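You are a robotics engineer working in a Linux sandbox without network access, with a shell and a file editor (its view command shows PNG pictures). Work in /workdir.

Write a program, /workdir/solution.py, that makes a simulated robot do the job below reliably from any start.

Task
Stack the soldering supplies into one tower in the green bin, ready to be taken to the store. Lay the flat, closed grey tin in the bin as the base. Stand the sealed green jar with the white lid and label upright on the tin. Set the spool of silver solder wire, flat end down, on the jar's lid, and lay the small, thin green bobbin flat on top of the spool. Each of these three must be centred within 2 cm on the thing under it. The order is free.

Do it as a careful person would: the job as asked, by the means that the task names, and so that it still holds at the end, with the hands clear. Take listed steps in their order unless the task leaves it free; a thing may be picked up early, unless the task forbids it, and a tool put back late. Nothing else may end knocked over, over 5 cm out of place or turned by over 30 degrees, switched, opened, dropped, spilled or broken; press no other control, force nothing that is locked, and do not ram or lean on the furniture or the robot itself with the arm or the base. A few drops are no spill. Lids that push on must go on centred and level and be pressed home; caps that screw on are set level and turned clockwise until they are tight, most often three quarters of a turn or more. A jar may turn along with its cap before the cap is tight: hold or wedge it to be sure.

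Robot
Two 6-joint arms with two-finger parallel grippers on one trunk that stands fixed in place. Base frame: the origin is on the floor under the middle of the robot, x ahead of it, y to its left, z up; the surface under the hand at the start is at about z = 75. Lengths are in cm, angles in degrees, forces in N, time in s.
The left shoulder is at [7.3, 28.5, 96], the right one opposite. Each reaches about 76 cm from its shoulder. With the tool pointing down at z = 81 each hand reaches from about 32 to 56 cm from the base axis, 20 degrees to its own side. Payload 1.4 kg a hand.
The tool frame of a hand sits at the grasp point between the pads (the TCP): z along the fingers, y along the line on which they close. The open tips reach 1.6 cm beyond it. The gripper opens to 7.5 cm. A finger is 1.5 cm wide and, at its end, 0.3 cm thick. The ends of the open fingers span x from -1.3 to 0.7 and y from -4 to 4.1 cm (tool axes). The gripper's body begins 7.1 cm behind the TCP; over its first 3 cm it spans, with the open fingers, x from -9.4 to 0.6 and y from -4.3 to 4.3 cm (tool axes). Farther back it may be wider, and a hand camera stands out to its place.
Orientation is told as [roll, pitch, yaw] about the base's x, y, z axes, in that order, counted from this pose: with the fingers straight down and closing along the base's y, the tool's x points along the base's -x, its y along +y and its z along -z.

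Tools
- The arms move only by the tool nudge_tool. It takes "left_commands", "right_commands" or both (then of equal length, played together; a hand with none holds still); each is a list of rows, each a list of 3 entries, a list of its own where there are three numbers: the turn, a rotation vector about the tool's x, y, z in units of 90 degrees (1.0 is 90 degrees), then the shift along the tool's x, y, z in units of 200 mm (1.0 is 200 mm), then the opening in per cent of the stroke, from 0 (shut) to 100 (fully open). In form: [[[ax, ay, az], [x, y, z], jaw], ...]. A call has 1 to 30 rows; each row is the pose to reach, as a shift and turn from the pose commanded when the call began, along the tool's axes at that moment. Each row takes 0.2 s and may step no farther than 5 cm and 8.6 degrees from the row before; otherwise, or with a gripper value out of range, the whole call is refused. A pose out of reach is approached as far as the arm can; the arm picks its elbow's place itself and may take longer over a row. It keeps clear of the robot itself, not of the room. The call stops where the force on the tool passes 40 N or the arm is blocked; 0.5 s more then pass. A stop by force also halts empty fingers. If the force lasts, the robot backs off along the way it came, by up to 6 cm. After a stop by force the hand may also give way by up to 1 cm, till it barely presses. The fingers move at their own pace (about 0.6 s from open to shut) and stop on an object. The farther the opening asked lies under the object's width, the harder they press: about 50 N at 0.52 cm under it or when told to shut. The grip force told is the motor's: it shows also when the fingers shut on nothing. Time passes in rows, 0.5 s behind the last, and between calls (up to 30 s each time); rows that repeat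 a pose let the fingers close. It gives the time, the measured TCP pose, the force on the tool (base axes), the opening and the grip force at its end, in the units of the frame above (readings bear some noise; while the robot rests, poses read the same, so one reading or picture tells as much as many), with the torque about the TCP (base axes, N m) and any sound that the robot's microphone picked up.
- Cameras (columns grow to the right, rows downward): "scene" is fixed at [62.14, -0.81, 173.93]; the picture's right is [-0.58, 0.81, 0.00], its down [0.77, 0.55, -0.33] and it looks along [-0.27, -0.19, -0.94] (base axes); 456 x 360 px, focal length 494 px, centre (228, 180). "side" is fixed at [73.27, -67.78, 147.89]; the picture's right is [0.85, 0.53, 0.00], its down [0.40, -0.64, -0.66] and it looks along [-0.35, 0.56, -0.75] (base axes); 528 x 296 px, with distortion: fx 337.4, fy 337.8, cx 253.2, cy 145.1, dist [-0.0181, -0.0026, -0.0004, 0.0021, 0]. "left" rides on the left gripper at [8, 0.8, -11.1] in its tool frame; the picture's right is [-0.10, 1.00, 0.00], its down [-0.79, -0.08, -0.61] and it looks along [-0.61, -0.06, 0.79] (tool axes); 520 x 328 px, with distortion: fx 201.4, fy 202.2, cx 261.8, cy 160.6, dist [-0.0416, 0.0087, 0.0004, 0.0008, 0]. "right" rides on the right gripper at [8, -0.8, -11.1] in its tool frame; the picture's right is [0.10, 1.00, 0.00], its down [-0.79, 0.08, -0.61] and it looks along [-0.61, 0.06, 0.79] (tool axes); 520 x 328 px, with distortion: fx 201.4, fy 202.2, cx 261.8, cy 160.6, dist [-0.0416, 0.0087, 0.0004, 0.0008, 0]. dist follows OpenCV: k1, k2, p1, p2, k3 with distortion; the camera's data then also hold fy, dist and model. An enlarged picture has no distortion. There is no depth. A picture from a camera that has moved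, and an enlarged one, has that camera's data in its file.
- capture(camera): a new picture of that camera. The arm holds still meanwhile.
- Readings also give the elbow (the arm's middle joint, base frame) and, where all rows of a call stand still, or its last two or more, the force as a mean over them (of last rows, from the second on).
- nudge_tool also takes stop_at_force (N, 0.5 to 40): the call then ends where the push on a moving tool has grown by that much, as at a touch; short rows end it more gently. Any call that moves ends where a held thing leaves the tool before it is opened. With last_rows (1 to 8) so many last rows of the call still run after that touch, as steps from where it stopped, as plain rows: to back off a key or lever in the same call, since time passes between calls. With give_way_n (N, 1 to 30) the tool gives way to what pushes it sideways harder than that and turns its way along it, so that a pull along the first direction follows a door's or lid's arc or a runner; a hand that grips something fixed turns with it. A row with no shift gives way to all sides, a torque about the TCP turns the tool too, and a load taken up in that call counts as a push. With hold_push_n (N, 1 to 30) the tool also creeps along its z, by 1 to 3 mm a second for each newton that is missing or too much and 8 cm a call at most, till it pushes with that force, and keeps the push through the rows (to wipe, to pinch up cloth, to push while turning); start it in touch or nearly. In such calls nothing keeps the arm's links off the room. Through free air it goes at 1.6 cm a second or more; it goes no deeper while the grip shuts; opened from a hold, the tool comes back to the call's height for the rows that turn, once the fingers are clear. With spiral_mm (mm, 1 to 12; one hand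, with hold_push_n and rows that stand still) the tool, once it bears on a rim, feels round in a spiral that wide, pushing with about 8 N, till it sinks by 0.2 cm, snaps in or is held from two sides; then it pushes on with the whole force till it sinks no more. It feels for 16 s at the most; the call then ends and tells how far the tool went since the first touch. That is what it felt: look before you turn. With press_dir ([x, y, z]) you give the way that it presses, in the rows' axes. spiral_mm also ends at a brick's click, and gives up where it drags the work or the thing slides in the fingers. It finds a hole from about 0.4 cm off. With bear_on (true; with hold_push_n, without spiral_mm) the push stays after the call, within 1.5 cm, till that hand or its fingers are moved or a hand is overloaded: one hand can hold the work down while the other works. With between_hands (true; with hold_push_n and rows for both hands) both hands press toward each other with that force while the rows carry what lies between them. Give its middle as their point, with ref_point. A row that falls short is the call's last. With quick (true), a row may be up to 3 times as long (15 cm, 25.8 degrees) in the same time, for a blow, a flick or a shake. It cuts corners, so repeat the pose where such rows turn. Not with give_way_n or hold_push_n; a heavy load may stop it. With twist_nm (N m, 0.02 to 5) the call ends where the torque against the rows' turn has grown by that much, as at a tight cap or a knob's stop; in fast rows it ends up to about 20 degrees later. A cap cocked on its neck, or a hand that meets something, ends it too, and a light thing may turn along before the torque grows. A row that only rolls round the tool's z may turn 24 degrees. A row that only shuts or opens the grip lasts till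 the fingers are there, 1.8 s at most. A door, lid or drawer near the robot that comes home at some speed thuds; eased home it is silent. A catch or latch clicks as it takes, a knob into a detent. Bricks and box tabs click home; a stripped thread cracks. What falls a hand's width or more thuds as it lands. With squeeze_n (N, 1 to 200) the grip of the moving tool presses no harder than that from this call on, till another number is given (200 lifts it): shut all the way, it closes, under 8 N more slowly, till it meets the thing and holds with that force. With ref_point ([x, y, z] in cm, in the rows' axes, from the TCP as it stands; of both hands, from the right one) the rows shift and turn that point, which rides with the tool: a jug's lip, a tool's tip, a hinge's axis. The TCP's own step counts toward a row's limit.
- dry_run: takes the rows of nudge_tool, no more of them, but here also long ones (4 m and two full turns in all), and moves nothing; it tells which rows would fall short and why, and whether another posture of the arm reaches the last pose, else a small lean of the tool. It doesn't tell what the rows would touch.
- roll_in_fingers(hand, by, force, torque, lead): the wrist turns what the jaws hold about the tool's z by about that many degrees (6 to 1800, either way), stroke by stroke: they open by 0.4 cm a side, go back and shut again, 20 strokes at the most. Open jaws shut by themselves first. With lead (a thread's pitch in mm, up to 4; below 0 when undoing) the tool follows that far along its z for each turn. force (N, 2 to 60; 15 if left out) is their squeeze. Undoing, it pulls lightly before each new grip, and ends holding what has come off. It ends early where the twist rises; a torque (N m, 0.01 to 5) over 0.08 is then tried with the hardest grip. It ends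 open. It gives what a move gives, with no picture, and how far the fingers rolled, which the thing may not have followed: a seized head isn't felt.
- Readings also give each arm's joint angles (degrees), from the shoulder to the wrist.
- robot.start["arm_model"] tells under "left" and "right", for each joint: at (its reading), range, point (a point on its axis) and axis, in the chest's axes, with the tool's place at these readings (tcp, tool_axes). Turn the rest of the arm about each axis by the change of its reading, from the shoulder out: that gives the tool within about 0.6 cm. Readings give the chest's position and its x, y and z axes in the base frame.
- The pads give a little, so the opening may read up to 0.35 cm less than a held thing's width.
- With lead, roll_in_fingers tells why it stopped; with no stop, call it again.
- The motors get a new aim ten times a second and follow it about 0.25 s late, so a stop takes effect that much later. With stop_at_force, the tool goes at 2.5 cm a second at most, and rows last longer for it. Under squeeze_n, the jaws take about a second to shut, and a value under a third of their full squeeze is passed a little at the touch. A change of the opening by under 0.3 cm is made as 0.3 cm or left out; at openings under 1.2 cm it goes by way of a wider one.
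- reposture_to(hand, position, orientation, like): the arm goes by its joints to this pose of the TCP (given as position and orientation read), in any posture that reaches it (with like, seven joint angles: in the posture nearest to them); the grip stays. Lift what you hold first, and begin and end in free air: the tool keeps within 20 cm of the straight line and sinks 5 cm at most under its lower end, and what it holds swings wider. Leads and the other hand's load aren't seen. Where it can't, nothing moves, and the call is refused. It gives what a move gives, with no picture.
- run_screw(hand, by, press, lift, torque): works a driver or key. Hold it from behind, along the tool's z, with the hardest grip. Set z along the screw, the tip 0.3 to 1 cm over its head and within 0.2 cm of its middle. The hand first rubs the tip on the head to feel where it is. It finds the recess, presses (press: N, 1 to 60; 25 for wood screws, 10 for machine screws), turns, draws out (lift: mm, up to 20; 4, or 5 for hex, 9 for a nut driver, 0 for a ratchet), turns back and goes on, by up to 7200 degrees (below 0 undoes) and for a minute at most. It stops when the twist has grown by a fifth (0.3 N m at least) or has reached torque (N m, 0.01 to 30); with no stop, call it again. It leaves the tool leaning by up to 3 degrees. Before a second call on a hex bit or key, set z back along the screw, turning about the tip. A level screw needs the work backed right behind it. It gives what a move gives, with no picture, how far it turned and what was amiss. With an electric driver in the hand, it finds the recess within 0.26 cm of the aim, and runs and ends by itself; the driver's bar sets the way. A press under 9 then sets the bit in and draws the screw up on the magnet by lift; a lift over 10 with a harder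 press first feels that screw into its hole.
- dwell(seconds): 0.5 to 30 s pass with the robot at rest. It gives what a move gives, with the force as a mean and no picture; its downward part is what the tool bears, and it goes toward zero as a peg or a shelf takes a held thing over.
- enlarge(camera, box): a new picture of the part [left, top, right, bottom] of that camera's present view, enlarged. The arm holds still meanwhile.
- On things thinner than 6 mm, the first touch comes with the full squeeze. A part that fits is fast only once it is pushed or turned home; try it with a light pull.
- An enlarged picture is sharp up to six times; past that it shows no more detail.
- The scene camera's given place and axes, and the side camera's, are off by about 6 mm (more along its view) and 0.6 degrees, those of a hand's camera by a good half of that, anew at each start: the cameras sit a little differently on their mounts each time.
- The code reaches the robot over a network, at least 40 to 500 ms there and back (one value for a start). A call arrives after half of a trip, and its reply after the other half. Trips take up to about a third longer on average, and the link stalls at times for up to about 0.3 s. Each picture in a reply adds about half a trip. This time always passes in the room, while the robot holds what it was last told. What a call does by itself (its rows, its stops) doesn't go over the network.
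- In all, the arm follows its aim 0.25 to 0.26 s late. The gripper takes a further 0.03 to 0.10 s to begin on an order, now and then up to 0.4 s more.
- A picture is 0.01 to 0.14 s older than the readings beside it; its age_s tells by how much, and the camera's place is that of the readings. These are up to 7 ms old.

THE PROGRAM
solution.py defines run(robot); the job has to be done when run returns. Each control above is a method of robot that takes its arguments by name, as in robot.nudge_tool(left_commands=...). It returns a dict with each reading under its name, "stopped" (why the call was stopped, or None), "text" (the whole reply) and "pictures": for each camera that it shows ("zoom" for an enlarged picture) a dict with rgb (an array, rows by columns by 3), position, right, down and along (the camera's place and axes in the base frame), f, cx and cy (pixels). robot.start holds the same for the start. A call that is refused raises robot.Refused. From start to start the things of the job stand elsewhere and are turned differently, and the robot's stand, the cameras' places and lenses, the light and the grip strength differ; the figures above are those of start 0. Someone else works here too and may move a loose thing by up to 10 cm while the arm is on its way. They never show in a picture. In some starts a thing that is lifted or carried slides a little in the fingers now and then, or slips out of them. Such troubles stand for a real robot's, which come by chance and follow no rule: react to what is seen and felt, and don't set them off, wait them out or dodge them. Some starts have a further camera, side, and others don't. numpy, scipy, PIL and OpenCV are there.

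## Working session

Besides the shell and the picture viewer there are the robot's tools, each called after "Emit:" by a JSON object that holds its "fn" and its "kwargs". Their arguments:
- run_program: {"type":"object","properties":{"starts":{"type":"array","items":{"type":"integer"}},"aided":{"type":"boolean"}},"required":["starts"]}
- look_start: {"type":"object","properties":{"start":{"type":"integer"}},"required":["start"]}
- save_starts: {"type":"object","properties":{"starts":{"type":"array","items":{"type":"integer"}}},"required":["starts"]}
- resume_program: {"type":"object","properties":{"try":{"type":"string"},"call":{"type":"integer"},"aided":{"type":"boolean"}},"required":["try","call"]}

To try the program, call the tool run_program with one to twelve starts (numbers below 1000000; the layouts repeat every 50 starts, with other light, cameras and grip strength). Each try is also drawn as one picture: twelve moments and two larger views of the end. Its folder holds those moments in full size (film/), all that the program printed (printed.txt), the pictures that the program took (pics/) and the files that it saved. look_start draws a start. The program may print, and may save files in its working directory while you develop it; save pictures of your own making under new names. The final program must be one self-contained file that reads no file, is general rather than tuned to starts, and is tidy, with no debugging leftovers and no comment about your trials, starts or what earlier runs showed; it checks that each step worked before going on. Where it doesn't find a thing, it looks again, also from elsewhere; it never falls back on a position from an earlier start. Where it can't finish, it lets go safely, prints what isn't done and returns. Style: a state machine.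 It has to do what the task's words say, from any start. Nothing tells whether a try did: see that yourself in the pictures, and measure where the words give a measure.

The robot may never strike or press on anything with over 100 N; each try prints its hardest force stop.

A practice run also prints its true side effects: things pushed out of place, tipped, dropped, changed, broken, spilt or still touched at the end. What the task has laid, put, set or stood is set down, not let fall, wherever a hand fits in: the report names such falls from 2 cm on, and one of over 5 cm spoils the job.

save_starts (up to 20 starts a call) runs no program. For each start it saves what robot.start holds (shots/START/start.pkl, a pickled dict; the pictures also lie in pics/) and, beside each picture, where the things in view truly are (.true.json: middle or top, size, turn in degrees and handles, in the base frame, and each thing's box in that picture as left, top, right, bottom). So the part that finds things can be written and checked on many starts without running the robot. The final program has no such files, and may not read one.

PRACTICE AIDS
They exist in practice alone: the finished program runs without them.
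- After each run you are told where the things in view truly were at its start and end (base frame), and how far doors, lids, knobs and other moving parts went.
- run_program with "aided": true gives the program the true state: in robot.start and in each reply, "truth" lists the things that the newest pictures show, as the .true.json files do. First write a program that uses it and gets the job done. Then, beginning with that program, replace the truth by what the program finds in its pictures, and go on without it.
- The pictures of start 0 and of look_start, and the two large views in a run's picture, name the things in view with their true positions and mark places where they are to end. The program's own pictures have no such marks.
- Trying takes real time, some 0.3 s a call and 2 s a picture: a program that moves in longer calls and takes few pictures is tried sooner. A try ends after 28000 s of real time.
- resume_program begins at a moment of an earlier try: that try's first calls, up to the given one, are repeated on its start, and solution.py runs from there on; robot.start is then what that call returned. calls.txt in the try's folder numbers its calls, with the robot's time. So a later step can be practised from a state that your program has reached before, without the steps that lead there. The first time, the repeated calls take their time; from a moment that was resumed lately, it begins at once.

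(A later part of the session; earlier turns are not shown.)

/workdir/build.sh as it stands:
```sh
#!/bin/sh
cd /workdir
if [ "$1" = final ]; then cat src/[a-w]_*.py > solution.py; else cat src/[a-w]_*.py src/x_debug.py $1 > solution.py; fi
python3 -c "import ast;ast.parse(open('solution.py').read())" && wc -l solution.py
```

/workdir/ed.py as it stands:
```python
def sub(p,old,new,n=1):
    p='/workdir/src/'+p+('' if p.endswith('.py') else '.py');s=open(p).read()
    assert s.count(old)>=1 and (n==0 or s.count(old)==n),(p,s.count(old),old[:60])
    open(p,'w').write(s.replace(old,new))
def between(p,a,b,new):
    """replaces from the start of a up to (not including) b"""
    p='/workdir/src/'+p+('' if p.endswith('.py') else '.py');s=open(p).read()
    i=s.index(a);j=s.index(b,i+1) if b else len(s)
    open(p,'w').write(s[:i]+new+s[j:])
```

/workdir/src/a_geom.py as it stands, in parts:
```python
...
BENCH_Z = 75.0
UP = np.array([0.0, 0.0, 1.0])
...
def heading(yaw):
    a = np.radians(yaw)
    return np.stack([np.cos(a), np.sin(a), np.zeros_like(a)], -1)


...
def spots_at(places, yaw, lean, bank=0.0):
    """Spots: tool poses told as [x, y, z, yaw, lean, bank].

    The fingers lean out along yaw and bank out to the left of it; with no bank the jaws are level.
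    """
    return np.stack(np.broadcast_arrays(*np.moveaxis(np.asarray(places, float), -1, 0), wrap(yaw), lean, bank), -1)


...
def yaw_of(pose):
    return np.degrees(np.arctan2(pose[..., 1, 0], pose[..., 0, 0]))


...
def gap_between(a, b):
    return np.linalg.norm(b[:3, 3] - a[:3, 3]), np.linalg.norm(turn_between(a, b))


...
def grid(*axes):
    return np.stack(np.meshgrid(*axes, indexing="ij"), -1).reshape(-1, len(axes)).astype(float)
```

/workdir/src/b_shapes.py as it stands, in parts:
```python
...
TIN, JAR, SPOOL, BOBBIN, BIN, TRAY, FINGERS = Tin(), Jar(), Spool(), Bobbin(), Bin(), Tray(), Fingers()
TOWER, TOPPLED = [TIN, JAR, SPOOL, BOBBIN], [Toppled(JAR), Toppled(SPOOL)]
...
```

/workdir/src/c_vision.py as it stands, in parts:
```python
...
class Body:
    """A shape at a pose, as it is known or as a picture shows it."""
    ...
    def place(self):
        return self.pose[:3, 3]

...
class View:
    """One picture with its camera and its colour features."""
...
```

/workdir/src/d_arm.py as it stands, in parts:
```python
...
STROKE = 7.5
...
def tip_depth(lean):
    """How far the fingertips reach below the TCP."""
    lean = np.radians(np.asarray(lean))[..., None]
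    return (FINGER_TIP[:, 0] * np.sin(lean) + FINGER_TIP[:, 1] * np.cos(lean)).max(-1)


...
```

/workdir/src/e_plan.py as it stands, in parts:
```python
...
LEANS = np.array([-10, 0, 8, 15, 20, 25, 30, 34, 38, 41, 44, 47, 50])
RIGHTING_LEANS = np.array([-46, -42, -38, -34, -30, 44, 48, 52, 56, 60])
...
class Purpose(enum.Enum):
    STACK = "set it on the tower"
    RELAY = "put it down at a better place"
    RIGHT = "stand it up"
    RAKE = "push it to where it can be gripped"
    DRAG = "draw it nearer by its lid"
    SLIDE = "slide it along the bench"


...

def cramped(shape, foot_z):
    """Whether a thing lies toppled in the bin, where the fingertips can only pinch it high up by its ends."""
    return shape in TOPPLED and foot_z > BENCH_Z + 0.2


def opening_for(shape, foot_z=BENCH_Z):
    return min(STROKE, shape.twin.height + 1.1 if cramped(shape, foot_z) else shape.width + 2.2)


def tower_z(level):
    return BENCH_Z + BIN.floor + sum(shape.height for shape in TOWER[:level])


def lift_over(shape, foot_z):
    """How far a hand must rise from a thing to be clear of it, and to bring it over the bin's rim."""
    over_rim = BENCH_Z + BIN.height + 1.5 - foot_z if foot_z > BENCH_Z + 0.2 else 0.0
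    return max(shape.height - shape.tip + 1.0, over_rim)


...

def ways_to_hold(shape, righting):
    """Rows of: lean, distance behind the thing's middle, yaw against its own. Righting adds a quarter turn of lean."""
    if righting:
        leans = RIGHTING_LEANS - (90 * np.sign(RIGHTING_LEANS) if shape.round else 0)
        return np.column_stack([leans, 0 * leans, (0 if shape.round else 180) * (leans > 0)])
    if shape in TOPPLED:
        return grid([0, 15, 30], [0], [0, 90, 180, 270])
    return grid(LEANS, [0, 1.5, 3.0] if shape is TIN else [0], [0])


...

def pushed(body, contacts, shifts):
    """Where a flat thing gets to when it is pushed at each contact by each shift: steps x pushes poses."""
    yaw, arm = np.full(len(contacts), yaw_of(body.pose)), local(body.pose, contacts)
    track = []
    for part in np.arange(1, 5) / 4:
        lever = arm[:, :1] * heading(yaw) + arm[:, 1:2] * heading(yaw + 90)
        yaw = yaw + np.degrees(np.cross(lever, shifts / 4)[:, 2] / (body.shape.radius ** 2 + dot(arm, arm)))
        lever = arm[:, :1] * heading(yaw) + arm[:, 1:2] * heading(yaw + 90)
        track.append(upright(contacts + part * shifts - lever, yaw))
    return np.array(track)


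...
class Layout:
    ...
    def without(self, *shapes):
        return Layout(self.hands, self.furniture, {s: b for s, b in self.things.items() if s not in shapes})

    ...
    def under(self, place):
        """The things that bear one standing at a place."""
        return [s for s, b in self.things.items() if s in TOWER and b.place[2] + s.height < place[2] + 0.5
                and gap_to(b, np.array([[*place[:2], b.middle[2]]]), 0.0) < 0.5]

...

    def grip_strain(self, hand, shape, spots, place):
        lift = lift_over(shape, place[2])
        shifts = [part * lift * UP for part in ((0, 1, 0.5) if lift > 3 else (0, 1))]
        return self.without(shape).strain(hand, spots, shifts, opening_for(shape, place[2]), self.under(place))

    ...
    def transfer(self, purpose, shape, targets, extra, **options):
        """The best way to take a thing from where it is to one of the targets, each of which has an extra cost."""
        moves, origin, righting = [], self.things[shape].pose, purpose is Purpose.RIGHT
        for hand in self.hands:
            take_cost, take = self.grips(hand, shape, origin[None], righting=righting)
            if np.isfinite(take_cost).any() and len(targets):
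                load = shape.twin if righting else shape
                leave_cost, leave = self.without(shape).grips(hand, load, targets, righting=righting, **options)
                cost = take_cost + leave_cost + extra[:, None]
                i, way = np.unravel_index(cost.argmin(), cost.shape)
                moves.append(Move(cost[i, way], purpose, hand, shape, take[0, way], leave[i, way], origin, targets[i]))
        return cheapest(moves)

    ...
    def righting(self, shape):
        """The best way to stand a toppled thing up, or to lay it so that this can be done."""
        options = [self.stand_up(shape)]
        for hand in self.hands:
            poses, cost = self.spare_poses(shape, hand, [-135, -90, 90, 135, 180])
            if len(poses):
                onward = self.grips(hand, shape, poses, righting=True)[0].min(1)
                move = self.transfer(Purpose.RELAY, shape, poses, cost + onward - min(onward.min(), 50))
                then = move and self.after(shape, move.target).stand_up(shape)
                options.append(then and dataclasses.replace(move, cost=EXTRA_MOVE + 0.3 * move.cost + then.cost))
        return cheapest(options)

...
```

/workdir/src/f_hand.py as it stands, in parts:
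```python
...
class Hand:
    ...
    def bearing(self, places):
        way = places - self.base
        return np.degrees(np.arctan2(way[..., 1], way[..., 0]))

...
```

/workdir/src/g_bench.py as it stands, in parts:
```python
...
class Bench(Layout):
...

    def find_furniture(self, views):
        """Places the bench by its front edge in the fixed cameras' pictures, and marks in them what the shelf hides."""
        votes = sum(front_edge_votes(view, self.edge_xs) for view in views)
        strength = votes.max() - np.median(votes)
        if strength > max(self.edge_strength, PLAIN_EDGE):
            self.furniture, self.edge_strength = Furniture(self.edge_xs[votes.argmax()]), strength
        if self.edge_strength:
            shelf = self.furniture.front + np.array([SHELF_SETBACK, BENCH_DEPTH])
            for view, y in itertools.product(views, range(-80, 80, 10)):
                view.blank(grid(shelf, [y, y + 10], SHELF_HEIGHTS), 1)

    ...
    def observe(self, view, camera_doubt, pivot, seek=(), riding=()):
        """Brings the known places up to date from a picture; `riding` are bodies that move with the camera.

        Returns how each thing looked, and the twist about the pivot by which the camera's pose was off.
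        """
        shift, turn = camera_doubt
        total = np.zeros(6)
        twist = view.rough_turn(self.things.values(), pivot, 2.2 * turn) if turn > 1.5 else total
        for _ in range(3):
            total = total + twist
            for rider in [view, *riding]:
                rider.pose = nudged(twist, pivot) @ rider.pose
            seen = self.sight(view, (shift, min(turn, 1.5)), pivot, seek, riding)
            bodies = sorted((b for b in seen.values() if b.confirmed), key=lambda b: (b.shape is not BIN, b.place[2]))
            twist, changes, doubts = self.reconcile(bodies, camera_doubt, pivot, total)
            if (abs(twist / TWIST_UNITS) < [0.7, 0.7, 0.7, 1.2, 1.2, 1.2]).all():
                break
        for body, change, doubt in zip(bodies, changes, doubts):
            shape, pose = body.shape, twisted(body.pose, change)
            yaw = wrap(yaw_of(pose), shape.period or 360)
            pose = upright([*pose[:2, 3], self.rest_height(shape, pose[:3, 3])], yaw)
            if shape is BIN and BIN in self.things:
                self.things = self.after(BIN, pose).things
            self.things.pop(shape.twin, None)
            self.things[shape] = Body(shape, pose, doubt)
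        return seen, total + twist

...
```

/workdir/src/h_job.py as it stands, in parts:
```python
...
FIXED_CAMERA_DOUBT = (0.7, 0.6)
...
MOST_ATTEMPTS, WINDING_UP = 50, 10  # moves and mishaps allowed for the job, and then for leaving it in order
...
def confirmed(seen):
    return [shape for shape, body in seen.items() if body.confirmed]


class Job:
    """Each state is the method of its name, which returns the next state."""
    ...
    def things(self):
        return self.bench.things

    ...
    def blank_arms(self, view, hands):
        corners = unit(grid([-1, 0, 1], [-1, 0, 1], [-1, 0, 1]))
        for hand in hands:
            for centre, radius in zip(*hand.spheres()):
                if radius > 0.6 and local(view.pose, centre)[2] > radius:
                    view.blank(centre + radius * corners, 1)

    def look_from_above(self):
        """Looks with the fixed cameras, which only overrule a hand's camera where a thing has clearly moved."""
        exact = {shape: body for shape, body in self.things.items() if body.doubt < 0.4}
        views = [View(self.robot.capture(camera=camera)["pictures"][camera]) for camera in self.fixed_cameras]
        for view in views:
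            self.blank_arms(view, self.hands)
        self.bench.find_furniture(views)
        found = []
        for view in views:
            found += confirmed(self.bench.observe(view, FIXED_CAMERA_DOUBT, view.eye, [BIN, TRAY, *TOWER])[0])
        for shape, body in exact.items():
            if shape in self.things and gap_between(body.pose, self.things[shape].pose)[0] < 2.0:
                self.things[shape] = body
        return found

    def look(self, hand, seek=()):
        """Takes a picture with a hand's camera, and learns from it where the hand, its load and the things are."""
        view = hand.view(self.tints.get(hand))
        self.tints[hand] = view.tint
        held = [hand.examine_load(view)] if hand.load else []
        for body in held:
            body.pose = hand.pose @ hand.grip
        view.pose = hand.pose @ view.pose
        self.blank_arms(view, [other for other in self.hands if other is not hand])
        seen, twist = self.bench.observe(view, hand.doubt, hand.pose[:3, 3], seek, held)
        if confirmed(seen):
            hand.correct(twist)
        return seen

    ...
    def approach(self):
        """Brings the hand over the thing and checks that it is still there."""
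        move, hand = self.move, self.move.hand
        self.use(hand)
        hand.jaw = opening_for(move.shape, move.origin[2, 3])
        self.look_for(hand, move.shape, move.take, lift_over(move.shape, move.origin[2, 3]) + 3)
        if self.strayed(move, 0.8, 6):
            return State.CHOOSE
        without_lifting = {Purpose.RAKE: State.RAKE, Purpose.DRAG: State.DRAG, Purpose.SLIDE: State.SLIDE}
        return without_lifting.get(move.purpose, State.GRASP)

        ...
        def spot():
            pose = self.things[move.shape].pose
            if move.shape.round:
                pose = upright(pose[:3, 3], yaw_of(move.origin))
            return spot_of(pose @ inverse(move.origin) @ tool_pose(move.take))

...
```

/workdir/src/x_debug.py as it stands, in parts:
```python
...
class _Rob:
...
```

```bash
cd /workdir && cat > t_e.py <<'E'
from ed import *
between('e_plan','def cramped(','def tower_z(','''def opening_for(shape, purpose=None):
    return min(STROKE, shape.twin.height + 1.1 if purpose is Purpose.PINCH else shape.width + 2.2)


''')
sub('e_plan','''    RAKE = "push''','''    PINCH = "lift it out of a tight place by the top of its ends"
    RAKE = "push''')
between('e_plan','def ways_to_hold(','def pushed(','''def ways_to_hold(shape, purpose):
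    """Rows of: lean, distance behind the thing's middle, yaw against its own. Righting adds a quarter turn of lean."""
    if purpose is Purpose.RIGHT:
        leans = RIGHTING_LEANS - (90 * np.sign(RIGHTING_LEANS) if shape.round else 0)
        return np.column_stack([leans, 0 * leans, (0 if shape.round else 180) * (leans > 0)])
    if shape in TOPPLED:
        return grid([0, 15, 30], [0], [90, 270] if purpose is Purpose.PINCH else [0, 90, 180, 270])
    return grid(LEANS, [0, 1.5, 3.0] if shape is TIN else [0], [0])


def grip_spots(hand, shape, poses, purpose=None, turns=np.arange(-105, 106, 15)):
    """Spots at which a thing can be gripped (its poses x ways to hold it x yaws), and a cost for each way."""
    places = poses[:, None, None, :3, 3]
    lean, offset, turn = ways_to_hold(shape, purpose).T[..., None]
    if shape.round:
        yaws = hand.bearing(places) + np.asarray(turns)
    else:
        yaws = yaw_of(poses)[:, None, None] + turn + ([0, 180] if shape is TIN else [0])
    ahead = offset + (0.3 if shape.tip > 1 else 0.1 + 0.85 * np.sin(np.radians(lean)))
    tip = shape.height - 2.1 if purpose is Purpose.PINCH else shape.tip
    tip = max(tip, 0.4 if poses[0, 2, 3] > BENCH_Z + 1 else 0.0)  # not down beside a thing that bears it
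    tcp = places - ahead[..., None] * heading(yaws) + (tip + tip_depth(lean))[..., None] * UP
    return spots_at(tcp, yaws, lean), (offset / 2) ** 2


''')
between('e_plan','    def grip_strain(','                cost = take_cost + leave_cost','''    def grip_strain(self, hand, shape, spots, place, purpose=None):
        lift = lift_over(shape, place[2])
        shifts = [part * lift * UP for part in ((0, 1, 0.5) if lift > 3 else (0, 1))]
        return self.without(shape).strain(hand, spots, shifts, opening_for(shape, purpose), self.under(place))

    def grips(self, hand, shape, poses, purpose=None, **options):
        """For each pose of a thing and each way to hold it: the best spot's cost, and that spot."""
        spots, cost = grip_spots(hand, shape, poses, purpose, **options)
        strain = self.grip_strain(hand, shape, spots.reshape(-1, 6), poses[0, :3, 3], purpose)
        cost = cost + strain.reshape(spots.shape[:3])
        return cost.min(2), np.take_along_axis(spots, cost.argmin(2)[..., None, None], 2)[:, :, 0]

    def transfer(self, purpose, shape, targets, extra, **options):
        """The best way to take a thing from where it is to one of the targets, each of which has an extra cost."""
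        moves, origin = [], self.things[shape].pose
        for hand in self.hands:
            take_cost, take = self.grips(hand, shape, origin[None], purpose)
            if np.isfinite(take_cost).any() and len(targets):
                load = shape.twin if purpose is Purpose.RIGHT else shape
                leave_cost, leave = self.without(shape).grips(hand, load, targets, purpose, **options)
''')
between('e_plan','''                onward = self.grips(hand, shape, poses, righting=True)''','                then = move and','''                onward = self.grips(hand, shape, poses, Purpose.RIGHT)[0].min(1)
                task = shape, poses, cost + onward - min(onward.min(), 50)
                move = self.transfer(Purpose.RELAY, *task) or self.transfer(Purpose.PINCH, *task)
''')
sub('h_job','opening_for(move.shape, move.origin[2, 3])','opening_for(move.shape, move.purpose)')
between('h_job','''        found = []
        for view in views:
            found +=''','    def look(self, hand','''        found, unmoved = [], {}
        for view in views:
            seen = confirmed(self.bench.observe(view, FIXED_CAMERA_DOUBT, view.eye, [BIN, TRAY, *TOWER])[0])
            unmoved |= {s: b for s, b in exact.items() if s in seen and gap_between(b.pose, self.things[s].pose)[0] < 2}
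            found += seen
        for body in unmoved.values():
            self.bench.note(body)
        return found

''')
sub('g_bench','''            self.things.pop(shape.twin, None)
            self.things[shape] = Body(shape, pose, doubt)
''','''            self.note(Body(shape, pose, doubt))
''')
sub('g_bench','''    def find_furniture(''','''    def note(self, body):
        self.things.pop(body.shape.twin, None)
        self.things[body.shape] = body

    def find_furniture(''')
E
python3 t_e.py; grep -n "righting=" src/*.py; sed -n '/def look_from_above/,/return found/p' src/h_job.py
```

```text
src/x_exp6.py:25:                poses,cost=B.spare_poses(shape,h,[0]);on=B.grips(h,shape,poses,righting=True)[0].min(1)
    def look_from_above(self):
        """Looks with the fixed cameras, which only overrule a hand's camera where a thing has clearly moved."""
        exact = {shape: body for shape, body in self.things.items() if body.doubt < 0.4}
        views = [View(self.robot.capture(camera=camera)["pictures"][camera]) for camera in self.fixed_cameras]
        for view in views:
            self.blank_arms(view, self.hands)
        self.bench.find_furniture(views)
        found, unmoved = [], {}
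        for view in views:
            seen = confirmed(self.bench.observe(view, FIXED_CAMERA_DOUBT, view.eye, [BIN, TRAY, *TOWER])[0])
            unmoved |= {s: b for s, b in exact.items() if s in seen and gap_between(b.pose, self.things[s].pose)[0] < 2}
            found += seen
        for body in unmoved.values():
            self.bench.note(body)
        return found
```

```bash
cd /workdir && cat > t_e.py <<'E'
from ed import *
between('h_job','    def look_from_above(','    def look(self, hand','''    def look_from_above(self):
        """Looks with the fixed cameras, which only overrule a hand's camera where a thing has clearly moved."""
        exact = {shape: body for shape, body in self.things.items() if body.doubt < 0.4}

        def unmoved(shapes):
            return [b for s, b in exact.items() if s in shapes and gap_between(b.pose, self.things[s].pose)[0] < 2.0]

        views = [View(self.robot.capture(camera=camera)["pictures"][camera]) for camera in self.fixed_cameras]
        for view in views:
            self.blank_arms(view, self.hands)
        self.bench.find_furniture(views)
        found, kept = [], []
        for view in views:
            seen = confirmed(self.bench.observe(view, FIXED_CAMERA_DOUBT, view.eye, [BIN, TRAY, *TOWER])[0])
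            found, kept = found + seen, kept + unmoved(seen)
        for body in kept + unmoved(self.things):
            self.bench.note(body)
        return found

''')
E
python3 t_e.py
cat > src/x_exp12.py <<'E'
MOST_DEAD_ENDS=2;MOST_ATTEMPTS=18
def run(robot):
    global _R
    _R=_Rob(robot);j=Job(_R);j.fixed_cameras=['scene']
    with contextlib.suppress(robot.Refused): robot.capture(camera='side');j.fixed_cameras.append('side')
    try:
      with open('debug.txt','w',buffering=1) as f,contextlib.redirect_stdout(f): j.run()
    finally:
        print(''.join(l for l in open('debug.txt') if l[0] not in ' ['),end='')
        pickle.dump((_R.log,_OBS),open('log.pkl','wb'))
E
./build.sh src/x_exp12.py; for r in 039_start502 039_start510 039_start515 039_start525 039_start524 040_start524 040_start542; do echo $r $(sed -n '/dropped/,$p' runs/$r/debug.txt | tac | sed '/dropped/q' | tac | grep -m1 -E "\[ ?26\. +-?50" | cut -c1-12); done
```

```text
2393 solution.py
039_start502 #78 r to(1
039_start510 #78 r to(2
039_start515 #147 r to(
039_start525 #92 l to(1
039_start524 #59 r to(1
040_start524 #78 r to(1
040_start542 #91 r to(1
```

Emit:
{"fn": "resume_program", "kwargs": {"try": "038_start60625", "call": 107}}

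```text
start 60625: the program ran to its end; ended at 491 s after 171 calls; force stops 0; side effects: none; picture: runs/041_start60625/film.png
truly, at the start (base frame, cm): desiccant tin middle [54.1, -2.7, 75.7], turned 119.0 degrees; green pass bin 901 top [50.0, 20.7, 75.4], turned -86.0 degrees; cold paste jar middle [32.0, 18.7, 78.0], turned -30.0 degrees; solder spool middle [38.7, 34.7, 77.0], turned 87.0 degrees; solder wick bobbin middle [24.6, 2.6, 75.4], turned -23.0 degrees; lid middle [32.0, 18.7, 80.6], turned -30.0 degrees; green pass bin middle [50.0, 20.7, 78.0], turned -86.0 degrees; pin headers box middle [45.0, -70.0, 78.0], turned -60.0 degrees; small transformer middle [45.3, 52.3, 77.7], turned -88.0 degrees; black antistatic tray middle [45.0, 55.7, 76.2], turned -83.0 degrees; small transformer middle [44.8, 59.2, 77.7], turned -79.0 degrees
truly, at the end (base frame, cm): desiccant tin middle [50.6, 20.2, 76.1], turned 126.0 degrees; green pass bin 901 top [49.6, 20.7, 75.4], turned -85.0 degrees; cold paste jar middle [50.1, 20.6, 79.8], turned 0.0 degrees; solder spool middle [28.6, -8.0, 77.0], turned 34.0 degrees; solder wick bobbin middle [24.6, 2.6, 75.4], turned -23.0 degrees; small transformer middle [45.3, 52.3, 77.7], turned -88.0 degrees; small transformer middle [44.8, 59.2, 77.7], turned -79.0 degrees; black antistatic tray middle [45.0, 55.7, 76.2], turned -83.0 degrees; pin headers box middle [45.0, -70.0, 78.0], turned -60.0 degrees; lid middle [50.1, 20.6, 82.4], turned 0.0 degrees; green pass bin middle [49.6, 20.7, 78.0], turned -85.0 degrees
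left hand, toppled spool: lift it out of a tight place by the top of its ends
right hand, toppled spool: stand it up
Not found: the tin.
Not done: the tin is not in its place in the tower.
Not done: the jar is not in its place in the tower.
Not done: the spool is not in its place in the tower.
Not done: the bobbin is not in its place in the tower.
```

```bash
cd /workdir && ls && cp -r src src_v6 && ./build.sh final && python3 t_tidy.py; wc -l solution.py src/*.py
```

```text
bias.pkl
bias2.pkl
build.sh
cap.pkl
cap2.pkl
close.pkl
dev.py
ed.py
edge.pkl
ends.py
fixed.pkl
inbin.pkl
kin0.py
mc0.txt
mc0b.txt
mc1.txt
mc2.txt
mc3.txt
meas.py
mk_bias.py
mk_cap.py
mk_held.py
mk_inbin.py
mk_top.py
pics
plan0.txt
plan1.txt
plan2.txt
plan5.txt
plan_new.txt
q.pkl
replay.py
rshow.py
runs
shots
show.py
sm.sh
solution.py
solution_v3.py
solution_v4.py
src
src_v1
src_v2
src_v3
src_v4
src_v5
start0
t_19.py
t_bias.py
t_cap.py
t_close.py
t_dry.py
t_dry2.py
t_e.py
t_edge.py
t_edge2.py
t_env.py
t_extract.py
t_far.py
t_fing.py
t_fixed.py
t_hand.py
t_held.py
t_inbin.py
t_inbin2.py
t_lag.py
t_mc.py
t_moves.py
t_obs.py
t_one.py
t_plan.py
t_prof.py
t_q.py
t_right.py
t_same.py
t_seq.py
t_slide.py
t_slip.py
t_tidy.py
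t_top.py
t_top0.py
t_where.py
t_width.py
t_x.py
top.pkl
util.py
2324 solution.py
never loaded ['_', 'approach', 'check', 'choose', 'grasp', 'inspect', 'reconsider', 'recover', 'set_down', 'survey']
edges 434 {'eye'}
edges 452 {'eye'}
  2324 solution.py
   135 src/a_geom.py
   325 src/b_shapes.py
   369 src/c_vision.py
    96 src/d_arm.py
   578 src/e_plan.py
   213 src/f_hand.py
   173 src/g_bench.py
   435 src/h_job.py
    59 src/x_debug.py
    20 src/x_exp10.py
    20 src/x_exp11.py
    10 src/x_exp12.py
    22 src/x_exp2.py
    22 src/x_exp3.py
    17 src/x_exp4.py
    18 src/x_exp5.py
    46 src/x_exp6.py
     9 src/x_exp7.py
    10 src/x_exp8.py
     2 src/x_exp9.py
    30 src/x_probe.py
  4933 total
```

```bash
cd /workdir && cat src/h_job.py
```

```text
# ---------------------------------------------------------------------------
# The job, as a state machine
# ---------------------------------------------------------------------------

OFF_CENTRE, OFF_CENTRE_LADEN = 1.5, 1.8  # a thing farther off the middle of the one under it is set down again
FIXED_CAMERA_DOUBT = (0.7, 0.6)
SWEEP = [(45, 25), (62, 20), (32, 12), (50, -5), (42, 42), (60, 40)]  # places to look at, y toward a hand's own side
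DRAG_PRESS = 2.5  # so far under the tin's lid the command of a soft arm lies to press with some newtons
MOST_ATTEMPTS, WINDING_UP = 50, 10  # moves and mishaps allowed for the job, and then for leaving it in order
MOST_DEAD_ENDS = 3  # so often in a row it looks again when it finds nothing to do


class State(enum.Enum):
    SURVEY = enum.auto()
    CHOOSE = enum.auto()
    RECONSIDER = enum.auto()
    APPROACH = enum.auto()
    GRASP = enum.auto()
    CARRY = enum.auto()
    SET_DOWN = enum.auto()
    RAKE = enum.auto()
    DRAG = enum.auto()
    SLIDE = enum.auto()
    CHECK = enum.auto()
    INSPECT = enum.auto()
    RECOVER = enum.auto()
    FINISH = enum.auto()


def confirmed(seen):
    return [shape for shape, body in seen.items() if body.confirmed]


class Job:
    """Each state is the method of its name, which returns the next state."""

    def __init__(self, robot):
        self.robot = robot
        self.hands = [Hand(robot, "left"), Hand(robot, "right")]
        self.bench = Bench(self.hands)
        self.fixed_cameras = [name for name in ("scene", "side") if name in robot.start["pictures"]]
        self.tints = {}
        self.move, self.level = None, 0
        self.bin_way = np.zeros(3)  # how far the robot has slid the bin
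        self.attempts, self.mishaps_of_move, self.dead_ends = 0, 0, 0

    def run(self):
        state = State.SURVEY
        while state is not State.FINISH and self.attempts < MOST_ATTEMPTS + WINDING_UP:
            try:
                state = getattr(self, state.name.lower())()
            except (Trouble, self.robot.Refused) as trouble:
                print(f"{state.name}: {trouble}")
                self.attempts += 1
                self.mishaps_of_move += 1
                state = State.RECOVER
        self.finish()

    # -- what is known --------------------------------------------------------

    @property
    def things(self):
        return self.bench.things

    def missing(self):
        return [shape for shape in [BIN, *TOWER] if shape not in self.things and shape.twin not in self.things]

    def nearest_hand(self, place):
        return min(self.hands, key=lambda hand: hand.distance(place))

    def height(self):
        """How many things stand properly in the tower."""
        for level, shape in enumerate(TOWER):
            if shape not in self.things or not self.bench.in_bin(self.things[shape].place):
                return level
            place = self.things[shape].place
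            off = np.hypot(*(place - self.things[TOWER[level - 1]].place)[:2]) if level else 0.0
            most = OFF_CENTRE_LADEN if self.bench.over(shape) else OFF_CENTRE
            if abs(place[2] - tower_z(level)) > 0.2 or off > most:
                return level
        return len(TOWER)

    def strayed(self, move, way, turn):
        """Whether a move's thing is no longer where the move was planned for."""
        pose = self.things[move.shape].pose
        turned = not move.shape.round and abs(move.shape.turn_to(pose, move.origin)) > turn
        return turned or gap_between(pose, move.origin)[0] > way or self.height() != self.level

    # -- looking --------------------------------------------------------------

    def blank_arms(self, view, hands):
        corners = unit(grid([-1, 0, 1], [-1, 0, 1], [-1, 0, 1]))
        for hand in hands:
            for centre, radius in zip(*hand.spheres()):
                if radius > 0.6 and local(view.pose, centre)[2] > radius:
                    view.blank(centre + radius * corners, 1)

    def look_from_above(self):
        """Looks with the fixed cameras, which only overrule a hand's camera where a thing has clearly moved."""
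        exact = {shape: body for shape, body in self.things.items() if body.doubt < 0.4}

        def unmoved(shapes):
            return [b for s, b in exact.items() if s in shapes and gap_between(b.pose, self.things[s].pose)[0] < 2.0]

        views = [View(self.robot.capture(camera=camera)["pictures"][camera]) for camera in self.fixed_cameras]
        for view in views:
            self.blank_arms(view, self.hands)
        self.bench.find_furniture(views)
        found, kept = [], []
        for view in views:
            seen = confirmed(self.bench.observe(view, FIXED_CAMERA_DOUBT, view.eye, [BIN, TRAY, *TOWER])[0])
            found, kept = found + seen, kept + unmoved(seen)
        for body in kept + unmoved(self.things):
            self.bench.note(body)
        return found

    def look(self, hand, seek=()):
        """Takes a picture with a hand's camera, and learns from it where the hand, its load and the things are."""
        view = hand.view(self.tints.get(hand))
        self.tints[hand] = view.tint
        held = [hand.examine_load(view)] if hand.load else []
        for body in held:
            body.pose = hand.pose @ hand.grip
        view.pose = hand.pose @ view.pose
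        self.blank_arms(view, [other for other in self.hands if other is not hand])
        seen, twist = self.bench.observe(view, hand.doubt, hand.pose[:3, 3], seek, held)
        if confirmed(seen):
            hand.correct(twist)
        return seen

    def look_over(self, hand, place):
        """Looks from high up at the bench round a place."""
        bearing, distance = hand.bearing(place), hand.distance(place)
        over = hand.base + np.clip(distance - 5, 27, 47) * heading(bearing) - 8 * UP
        self.use(hand)
        self.go(hand, self.bench.vantage(hand, spots_at(over, bearing, 8 + 20 * ramp(distance, 45, 70)), 4))
        return self.look(hand, [BIN, TRAY, *TOWER])

    def look_for(self, hand, shape, spot, lift):
        """Makes sure of a thing from so far over a spot, else from high up; what is not to be seen is forgotten."""
        place = self.things[shape].place
        self.go(hand, self.bench.vantage(hand, spot, lift))
        if shape not in confirmed(self.look(hand, [shape])) and shape not in confirmed(self.look_over(hand, place)):
            self.things.pop(shape, None)
            hand.bad_spots.append(spot)
            raise Trouble(f"the {shape.name} is not where it was expected")

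    # -- moving ---------------------------------------------------------------

    def go(self, hand, spot):
        route = self.bench.route(hand, spot)
        if route is None:
            hand.bad_spots.append(spot)
            raise Trouble(f"no clear way for the {hand.name} hand")
        hand.follow(route, 2.0 if hand.load else 3.0)

    def park(self, hand):
        if not hand.parked:
            self.go(hand, spots_at([26, 50 * hand.side, 95], 35 * hand.side, 5))
            hand.parked = True

    def use(self, hand):
        for other in self.hands:
            if other is not hand:
                self.park(other)

    def lower(self, hand, spot, heights):
        """Comes down over a spot in stages, each of which makes up for what the last fell short."""
        for height in heights:
            hand.go_on(displaced(spot, height * UP), 0.9)
            if hand.pose[2, 3] > spot[2] + height + 2.0:
                hand.bad_spots.append(spot)
                raise Trouble(f"something holds the {hand.name} hand up")

    def let_go(self, hand, shape):
        """Opens and rises; fingertips that reach down to what bears the thing open only a little."""
        hand.load = None
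        hand.set_jaws(opening_for(shape) if shape.tip else shape.width + 0.8)
        hand.shift((lift_over(shape, BENCH_Z) + 0.5) * UP)

    # -- states ---------------------------------------------------------------

    def survey(self):
        """Finds the bin and the things, and each hand's errors against them."""
        for hand in sorted(self.hands, key=lambda hand: -hand.side * hand.pose[1, 3]):
            self.park(hand)
        self.look_from_above()
        for hand in self.hands:
            if hand.checked_at is None:
                places = [body.place for shape, body in self.things.items() if shape is not TRAY]
                self.look_over(hand, np.mean(places or [[50, 0, BENCH_Z]], axis=0))
        for hand, (x, y) in itertools.product(self.hands[::-1], SWEEP):
            if self.missing() or hand.checked_at is None or hand.mount is None:
                self.look_over(hand, np.array([x, (y - 5 * self.dead_ends) * hand.side, BENCH_Z]))
        return State.CHOOSE

    def choose(self):
        """Plans the next move: for the tower as long as there is hope, and at last for the bin's way back."""
        self.attempts += 1
        self.move, self.level, self.mishaps_of_move = None, self.height(), 0
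        if self.attempts < MOST_ATTEMPTS and self.level < len(TOWER):
            self.move = self.building_move()
            if not self.move:
                return State.RECONSIDER
        elif BIN in self.things and np.linalg.norm(self.bin_way) > BIN_PLAY:
            self.move = cheapest(self.bench.slide(short * unit(self.bin_way) - self.bin_way) for short in (0, 1, 2.2))
            if not self.move and self.dead_ends < MOST_DEAD_ENDS:
                return State.RECONSIDER
        if not self.move:
            return State.INSPECT
        self.dead_ends = 0
        print(f"{self.move.hand.name} hand, {self.move.shape.name}: {self.move.purpose.value}")
        return State.APPROACH

    def building_move(self):
        if BIN not in self.things:
            return None
        move = cheapest(self.bench.rescue(shape) for shape in TOPPLED if shape in self.things)
        if move or TOWER[self.level] not in self.things:
            return move
        home = self.things[BIN].place - self.bin_way
        return self.bench.prepare_site(self.level, home) or self.bench.next_move(self.level)

    def reconsider(self):
        """With no move in sight, lets the arms go nearer to the ends of their reach and has them look anew."""
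        self.dead_ends += 1
        if self.dead_ends > MOST_DEAD_ENDS:
            self.attempts, self.dead_ends = max(self.attempts, MOST_ATTEMPTS), 0
            return State.CHOOSE
        for hand in self.hands:
            hand.leeway, hand.bad_spots = min(0.4 * self.dead_ends, 1.0), []
        for shape in [*TOPPLED, *TOWER[self.level:][:1]]:
            if shape in self.things:
                place = self.things[shape].place
                self.look_over(self.nearest_hand(place), place)
        return State.SURVEY

    def approach(self):
        """Brings the hand over the thing and checks that it is still there."""
        move, hand = self.move, self.move.hand
        self.use(hand)
        hand.jaw = opening_for(move.shape, move.purpose)
        self.look_for(hand, move.shape, move.take, lift_over(move.shape, move.origin[2, 3]) + 3)
        if self.strayed(move, 0.8, 6):
            return State.CHOOSE
        without_lifting = {Purpose.RAKE: State.RAKE, Purpose.DRAG: State.DRAG, Purpose.SLIDE: State.SLIDE}
        return without_lifting.get(move.purpose, State.GRASP)

    def reach(self, lift):
        """Comes down to the move's first spot with one more look on the way; False if the thing has moved."""
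        move, hand = self.move, self.move.hand

        def spot():
            pose = self.things[move.shape].pose
            if move.shape.round:
                pose = upright(pose[:3, 3], yaw_of(move.origin))
            return spot_of(pose @ inverse(move.origin) @ tool_pose(move.take))

        self.go(hand, displaced(spot(), (lift + 1.0) * UP))
        self.lower(hand, spot(), [lift - 0.3])
        body = self.look(hand, [move.shape]).get(move.shape)
        if not body or not (body.confirmed or body.shown < 0.25 or move.purpose in (Purpose.RAKE, Purpose.DRAG)):
            hand.bad_spots.append(move.take)
            raise Trouble(f"the {move.shape.name} is not under the hand")
        if self.strayed(move, 1.4, 10):
            return False
        self.lower(hand, spot(), [lift - 0.7, 0.6, 0.0])
        return True

    def grasp(self):
        """Takes the thing and lifts it."""
        move, hand, shape = self.move, self.move.hand, self.move.shape
        lift = lift_over(shape, move.origin[2, 3])
        if not self.reach(lift):
            return State.CHOOSE
        hand.set_jaws(0.0)
        if not any(-0.8 < hand.opening - width < 0.4 for width in shape.widths):
            hand.bad_spots.append(spot_of(hand.pose))
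            raise Trouble(f"the jaws shut to {hand.opening:.1f} cm, which is not the {shape.name}'s width")
        pose = self.things.pop(shape).pose
        yaw = yaw_of(pose) + (0 if shape.round else wrap(spot_of(hand.pose)[3] - yaw_of(pose), 90))
        hand.load, hand.grip = shape, inverse(hand.pose) @ upright(pose[:3, 3], yaw)
        hand.grip[1, 3] = 0.0
        if move.purpose is Purpose.RIGHT:
            hand.load, hand.grip, move.shape = shape.twin, hand.grip @ shape.lie, shape.twin
        hand.shift((max(lift if self.bench.in_bin(pose[:3, 3]) else 0, 2.5) + 0.5) * UP)
        return State.CARRY

    def leaving_spot(self):
        """Where to leave the load, by the latest news of the tower."""
        move = self.move
        if move.purpose is Purpose.STACK:
            targets = self.bench.targets(TOWER.index(move.shape))[0]
            move.target = min(targets, key=lambda pose: np.dot(gap_between(pose, move.target), [1, 0.1]),
                              default=move.target)
        spot = self.bench.leaving_spot(move)
        if spot is None:
            raise Trouble(f"no room to set the {move.shape.name} down")
        return spot

    def carry(self):
        """Brings the load over its target."""
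        move, hand = self.move, self.move.hand
        self.go(hand, self.bench.vantage(hand, self.leaving_spot(), 4.5 + move.shape.tip))
        if BIN not in confirmed(self.look(hand)) and move.purpose is Purpose.STACK:
            self.look_from_above()
            raise Trouble("the bin is not where it was expected")
        return State.SET_DOWN

    def set_down(self):
        """Lowers the load till it is borne, and lets go."""
        move, hand, shape = self.move, self.move.hand, self.move.shape
        lift = lift_over(TIN, move.target[2, 3])
        self.go(hand, displaced(self.leaving_spot(), (lift + 0.5) * UP))
        self.lower(hand, self.leaving_spot(), [lift - 1.0])
        self.look(hand)
        spot = self.leaving_spot()
        self.lower(hand, spot, [lift - 1.4, 1.5, 0.3] if lift > 3 else [0.9, 0.3])
        above = hand.bear_down(spot)
        if abs(above) > 0.9:
            if abs(above) < 1.8:  # unless the next picture tells otherwise, it has slid in the fingers
                hand.grip = shifted(hand.grip, -above * hand.pose[2, :3])
            raise Trouble(f"the {shape.name} came to rest {above:+.1f} cm from the height expected")
        pose = hand.pose @ hand.grip
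        self.things[shape] = Body(shape, upright([*pose[:2, 3], move.target[2, 3]], yaw_of(pose)), 0.4)
        self.let_go(hand, shape)
        return State.CHECK

    def rake(self):
        """Pushes the tin with the shut fingers."""
        move, hand = self.move, self.move.hand
        hand.set_jaws(0.0)
        if not self.reach(lift_over(TIN, BENCH_Z)):
            return State.CHOOSE
        way = (move.leave - move.take)[:3]
        hand.go_on(displaced(spot_of(hand.pose), way + 0.6 * unit(way)), 0.6)
        self.things[TIN] = Body(TIN, move.target, 1.5)
        hand.shift(4 * UP)
        return State.CHECK

    def drag(self):
        """Presses lightly on the tin with the shut fingers, and draws them back."""
        move, hand = self.move, self.move.hand
        hand.set_jaws(0.0)
        if not self.reach(1.4):
            return State.CHOOSE
        way = (move.leave - move.take)[:3]
        pressed = shifted(hand.aim, DRAG_PRESS * (0.4 * unit(way) - UP))
        hand.play([pressed, shifted(pressed, way), shifted(hand.aim, way + 3 * UP)], 0.5)
        self.things[TIN] = Body(TIN, move.target, 1.5)
        return State.CHECK

    def slide(self):
        """Slides the bin, with whatever is in it, by its wall."""
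        move, hand = self.move, self.move.hand
        if not self.reach(lift_over(BIN, BENCH_Z)):
            return State.CHOOSE
        hand.set_jaws(0.0)
        if not 0.15 < hand.opening < BIN.width + 0.5:
            raise Trouble("the jaws did not shut on the bin's wall")
        start, way = spot_of(hand.pose), (move.leave - move.take)[:3]
        try:
            for shift in (1.5 * unit(way), 0.7 * way, way):
                hand.go_on(displaced(start, shift), 0.4)
        finally:
            done = (hand.pose[:3, 3] - start[:3]) * [1, 1, 0]
            self.bin_way += done
            self.bench.things = self.bench.after(BIN, shifted(self.things[BIN].pose, done)).things
            self.things[BIN].doubt = 0.8
        self.let_go(hand, BIN)
        return State.CHECK

    def check(self):
        """Backs off and sees where the thing has come to lie."""
        move, hand = self.move, self.move.hand
        hand.jaw = STROKE
        spot = spots_at(move.leave[:3], move.leave[3], np.clip(move.leave[4], 0, 30), 0.7 * move.leave[5])
        self.look_for(hand, move.shape, spot, lift_over(move.shape, move.target[2, 3]) + 4)
        for each in self.hands:
            each.leeway = 0.0
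        return State.CHOOSE

    def inspect(self):
        """With both hands clear, looks whether the tower is still as it was left."""
        for hand in self.hands:
            self.park(hand)
        top, found = TOWER[self.level - 1], self.look_from_above()
        if self.level and (top not in found or self.height() < self.level):
            place = self.things[top].place
            hand = self.nearest_hand(place)
            self.look_for(hand, top, spots_at(place, hand.bearing(place), 20), top.height + 7)
        return State.FINISH if self.height() == self.level else State.CHOOSE

    def recover(self):
        """Gets the hands clear after a mishap; a load that is still held goes on, or else onto the bench."""
        readings = self.robot.dwell(seconds=1.5)
        for hand in (hand for hand in self.hands if not hand.parked):
            hand.take_readings(readings)
            if not hand.holding:
                hand.load = None
                hand.set_jaws(min(hand.opening + 2, STROKE))
            hand.follow(self.bench.way_out(hand), 1.0)
            if not hand.load:
                hand.set_jaws(STROKE)
            self.look(hand, [] if hand.load else TOWER)
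            if hand.load:
                if self.mishaps_of_move > 1 or self.attempts >= MOST_ATTEMPTS:
                    self.move = self.bench.put_away(self.move) or self.move
                return State.CARRY
        return State.SURVEY

    def finish(self):
        """Leaves the hands empty and clear, and tells what is not done."""
        for hand in self.hands:
            if hand.holding:
                with contextlib.suppress(Trouble, self.robot.Refused):
                    hand.play([shifted(hand.aim, (BENCH_Z - hand.aim[2, 3]) * UP)], 0.4, stop_at_force=8)
            with contextlib.suppress(Trouble, self.robot.Refused):
                if hand.load:
                    self.let_go(hand, hand.load)
                self.park(hand)
        for shape in self.missing():
            print(f"Not found: the {shape.name}.")
        for shape in TOWER[self.height():]:
            print(f"Not done: the {shape.name} is not in its place in the tower.")
        if np.linalg.norm(self.bin_way) > BIN_PLAY:
            print("Not done: the bin is not back in its place.")
        if self.height() == len(TOWER):
            print("The tower stands in the bin.")


def run(robot):
    Job(robot).run()
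```

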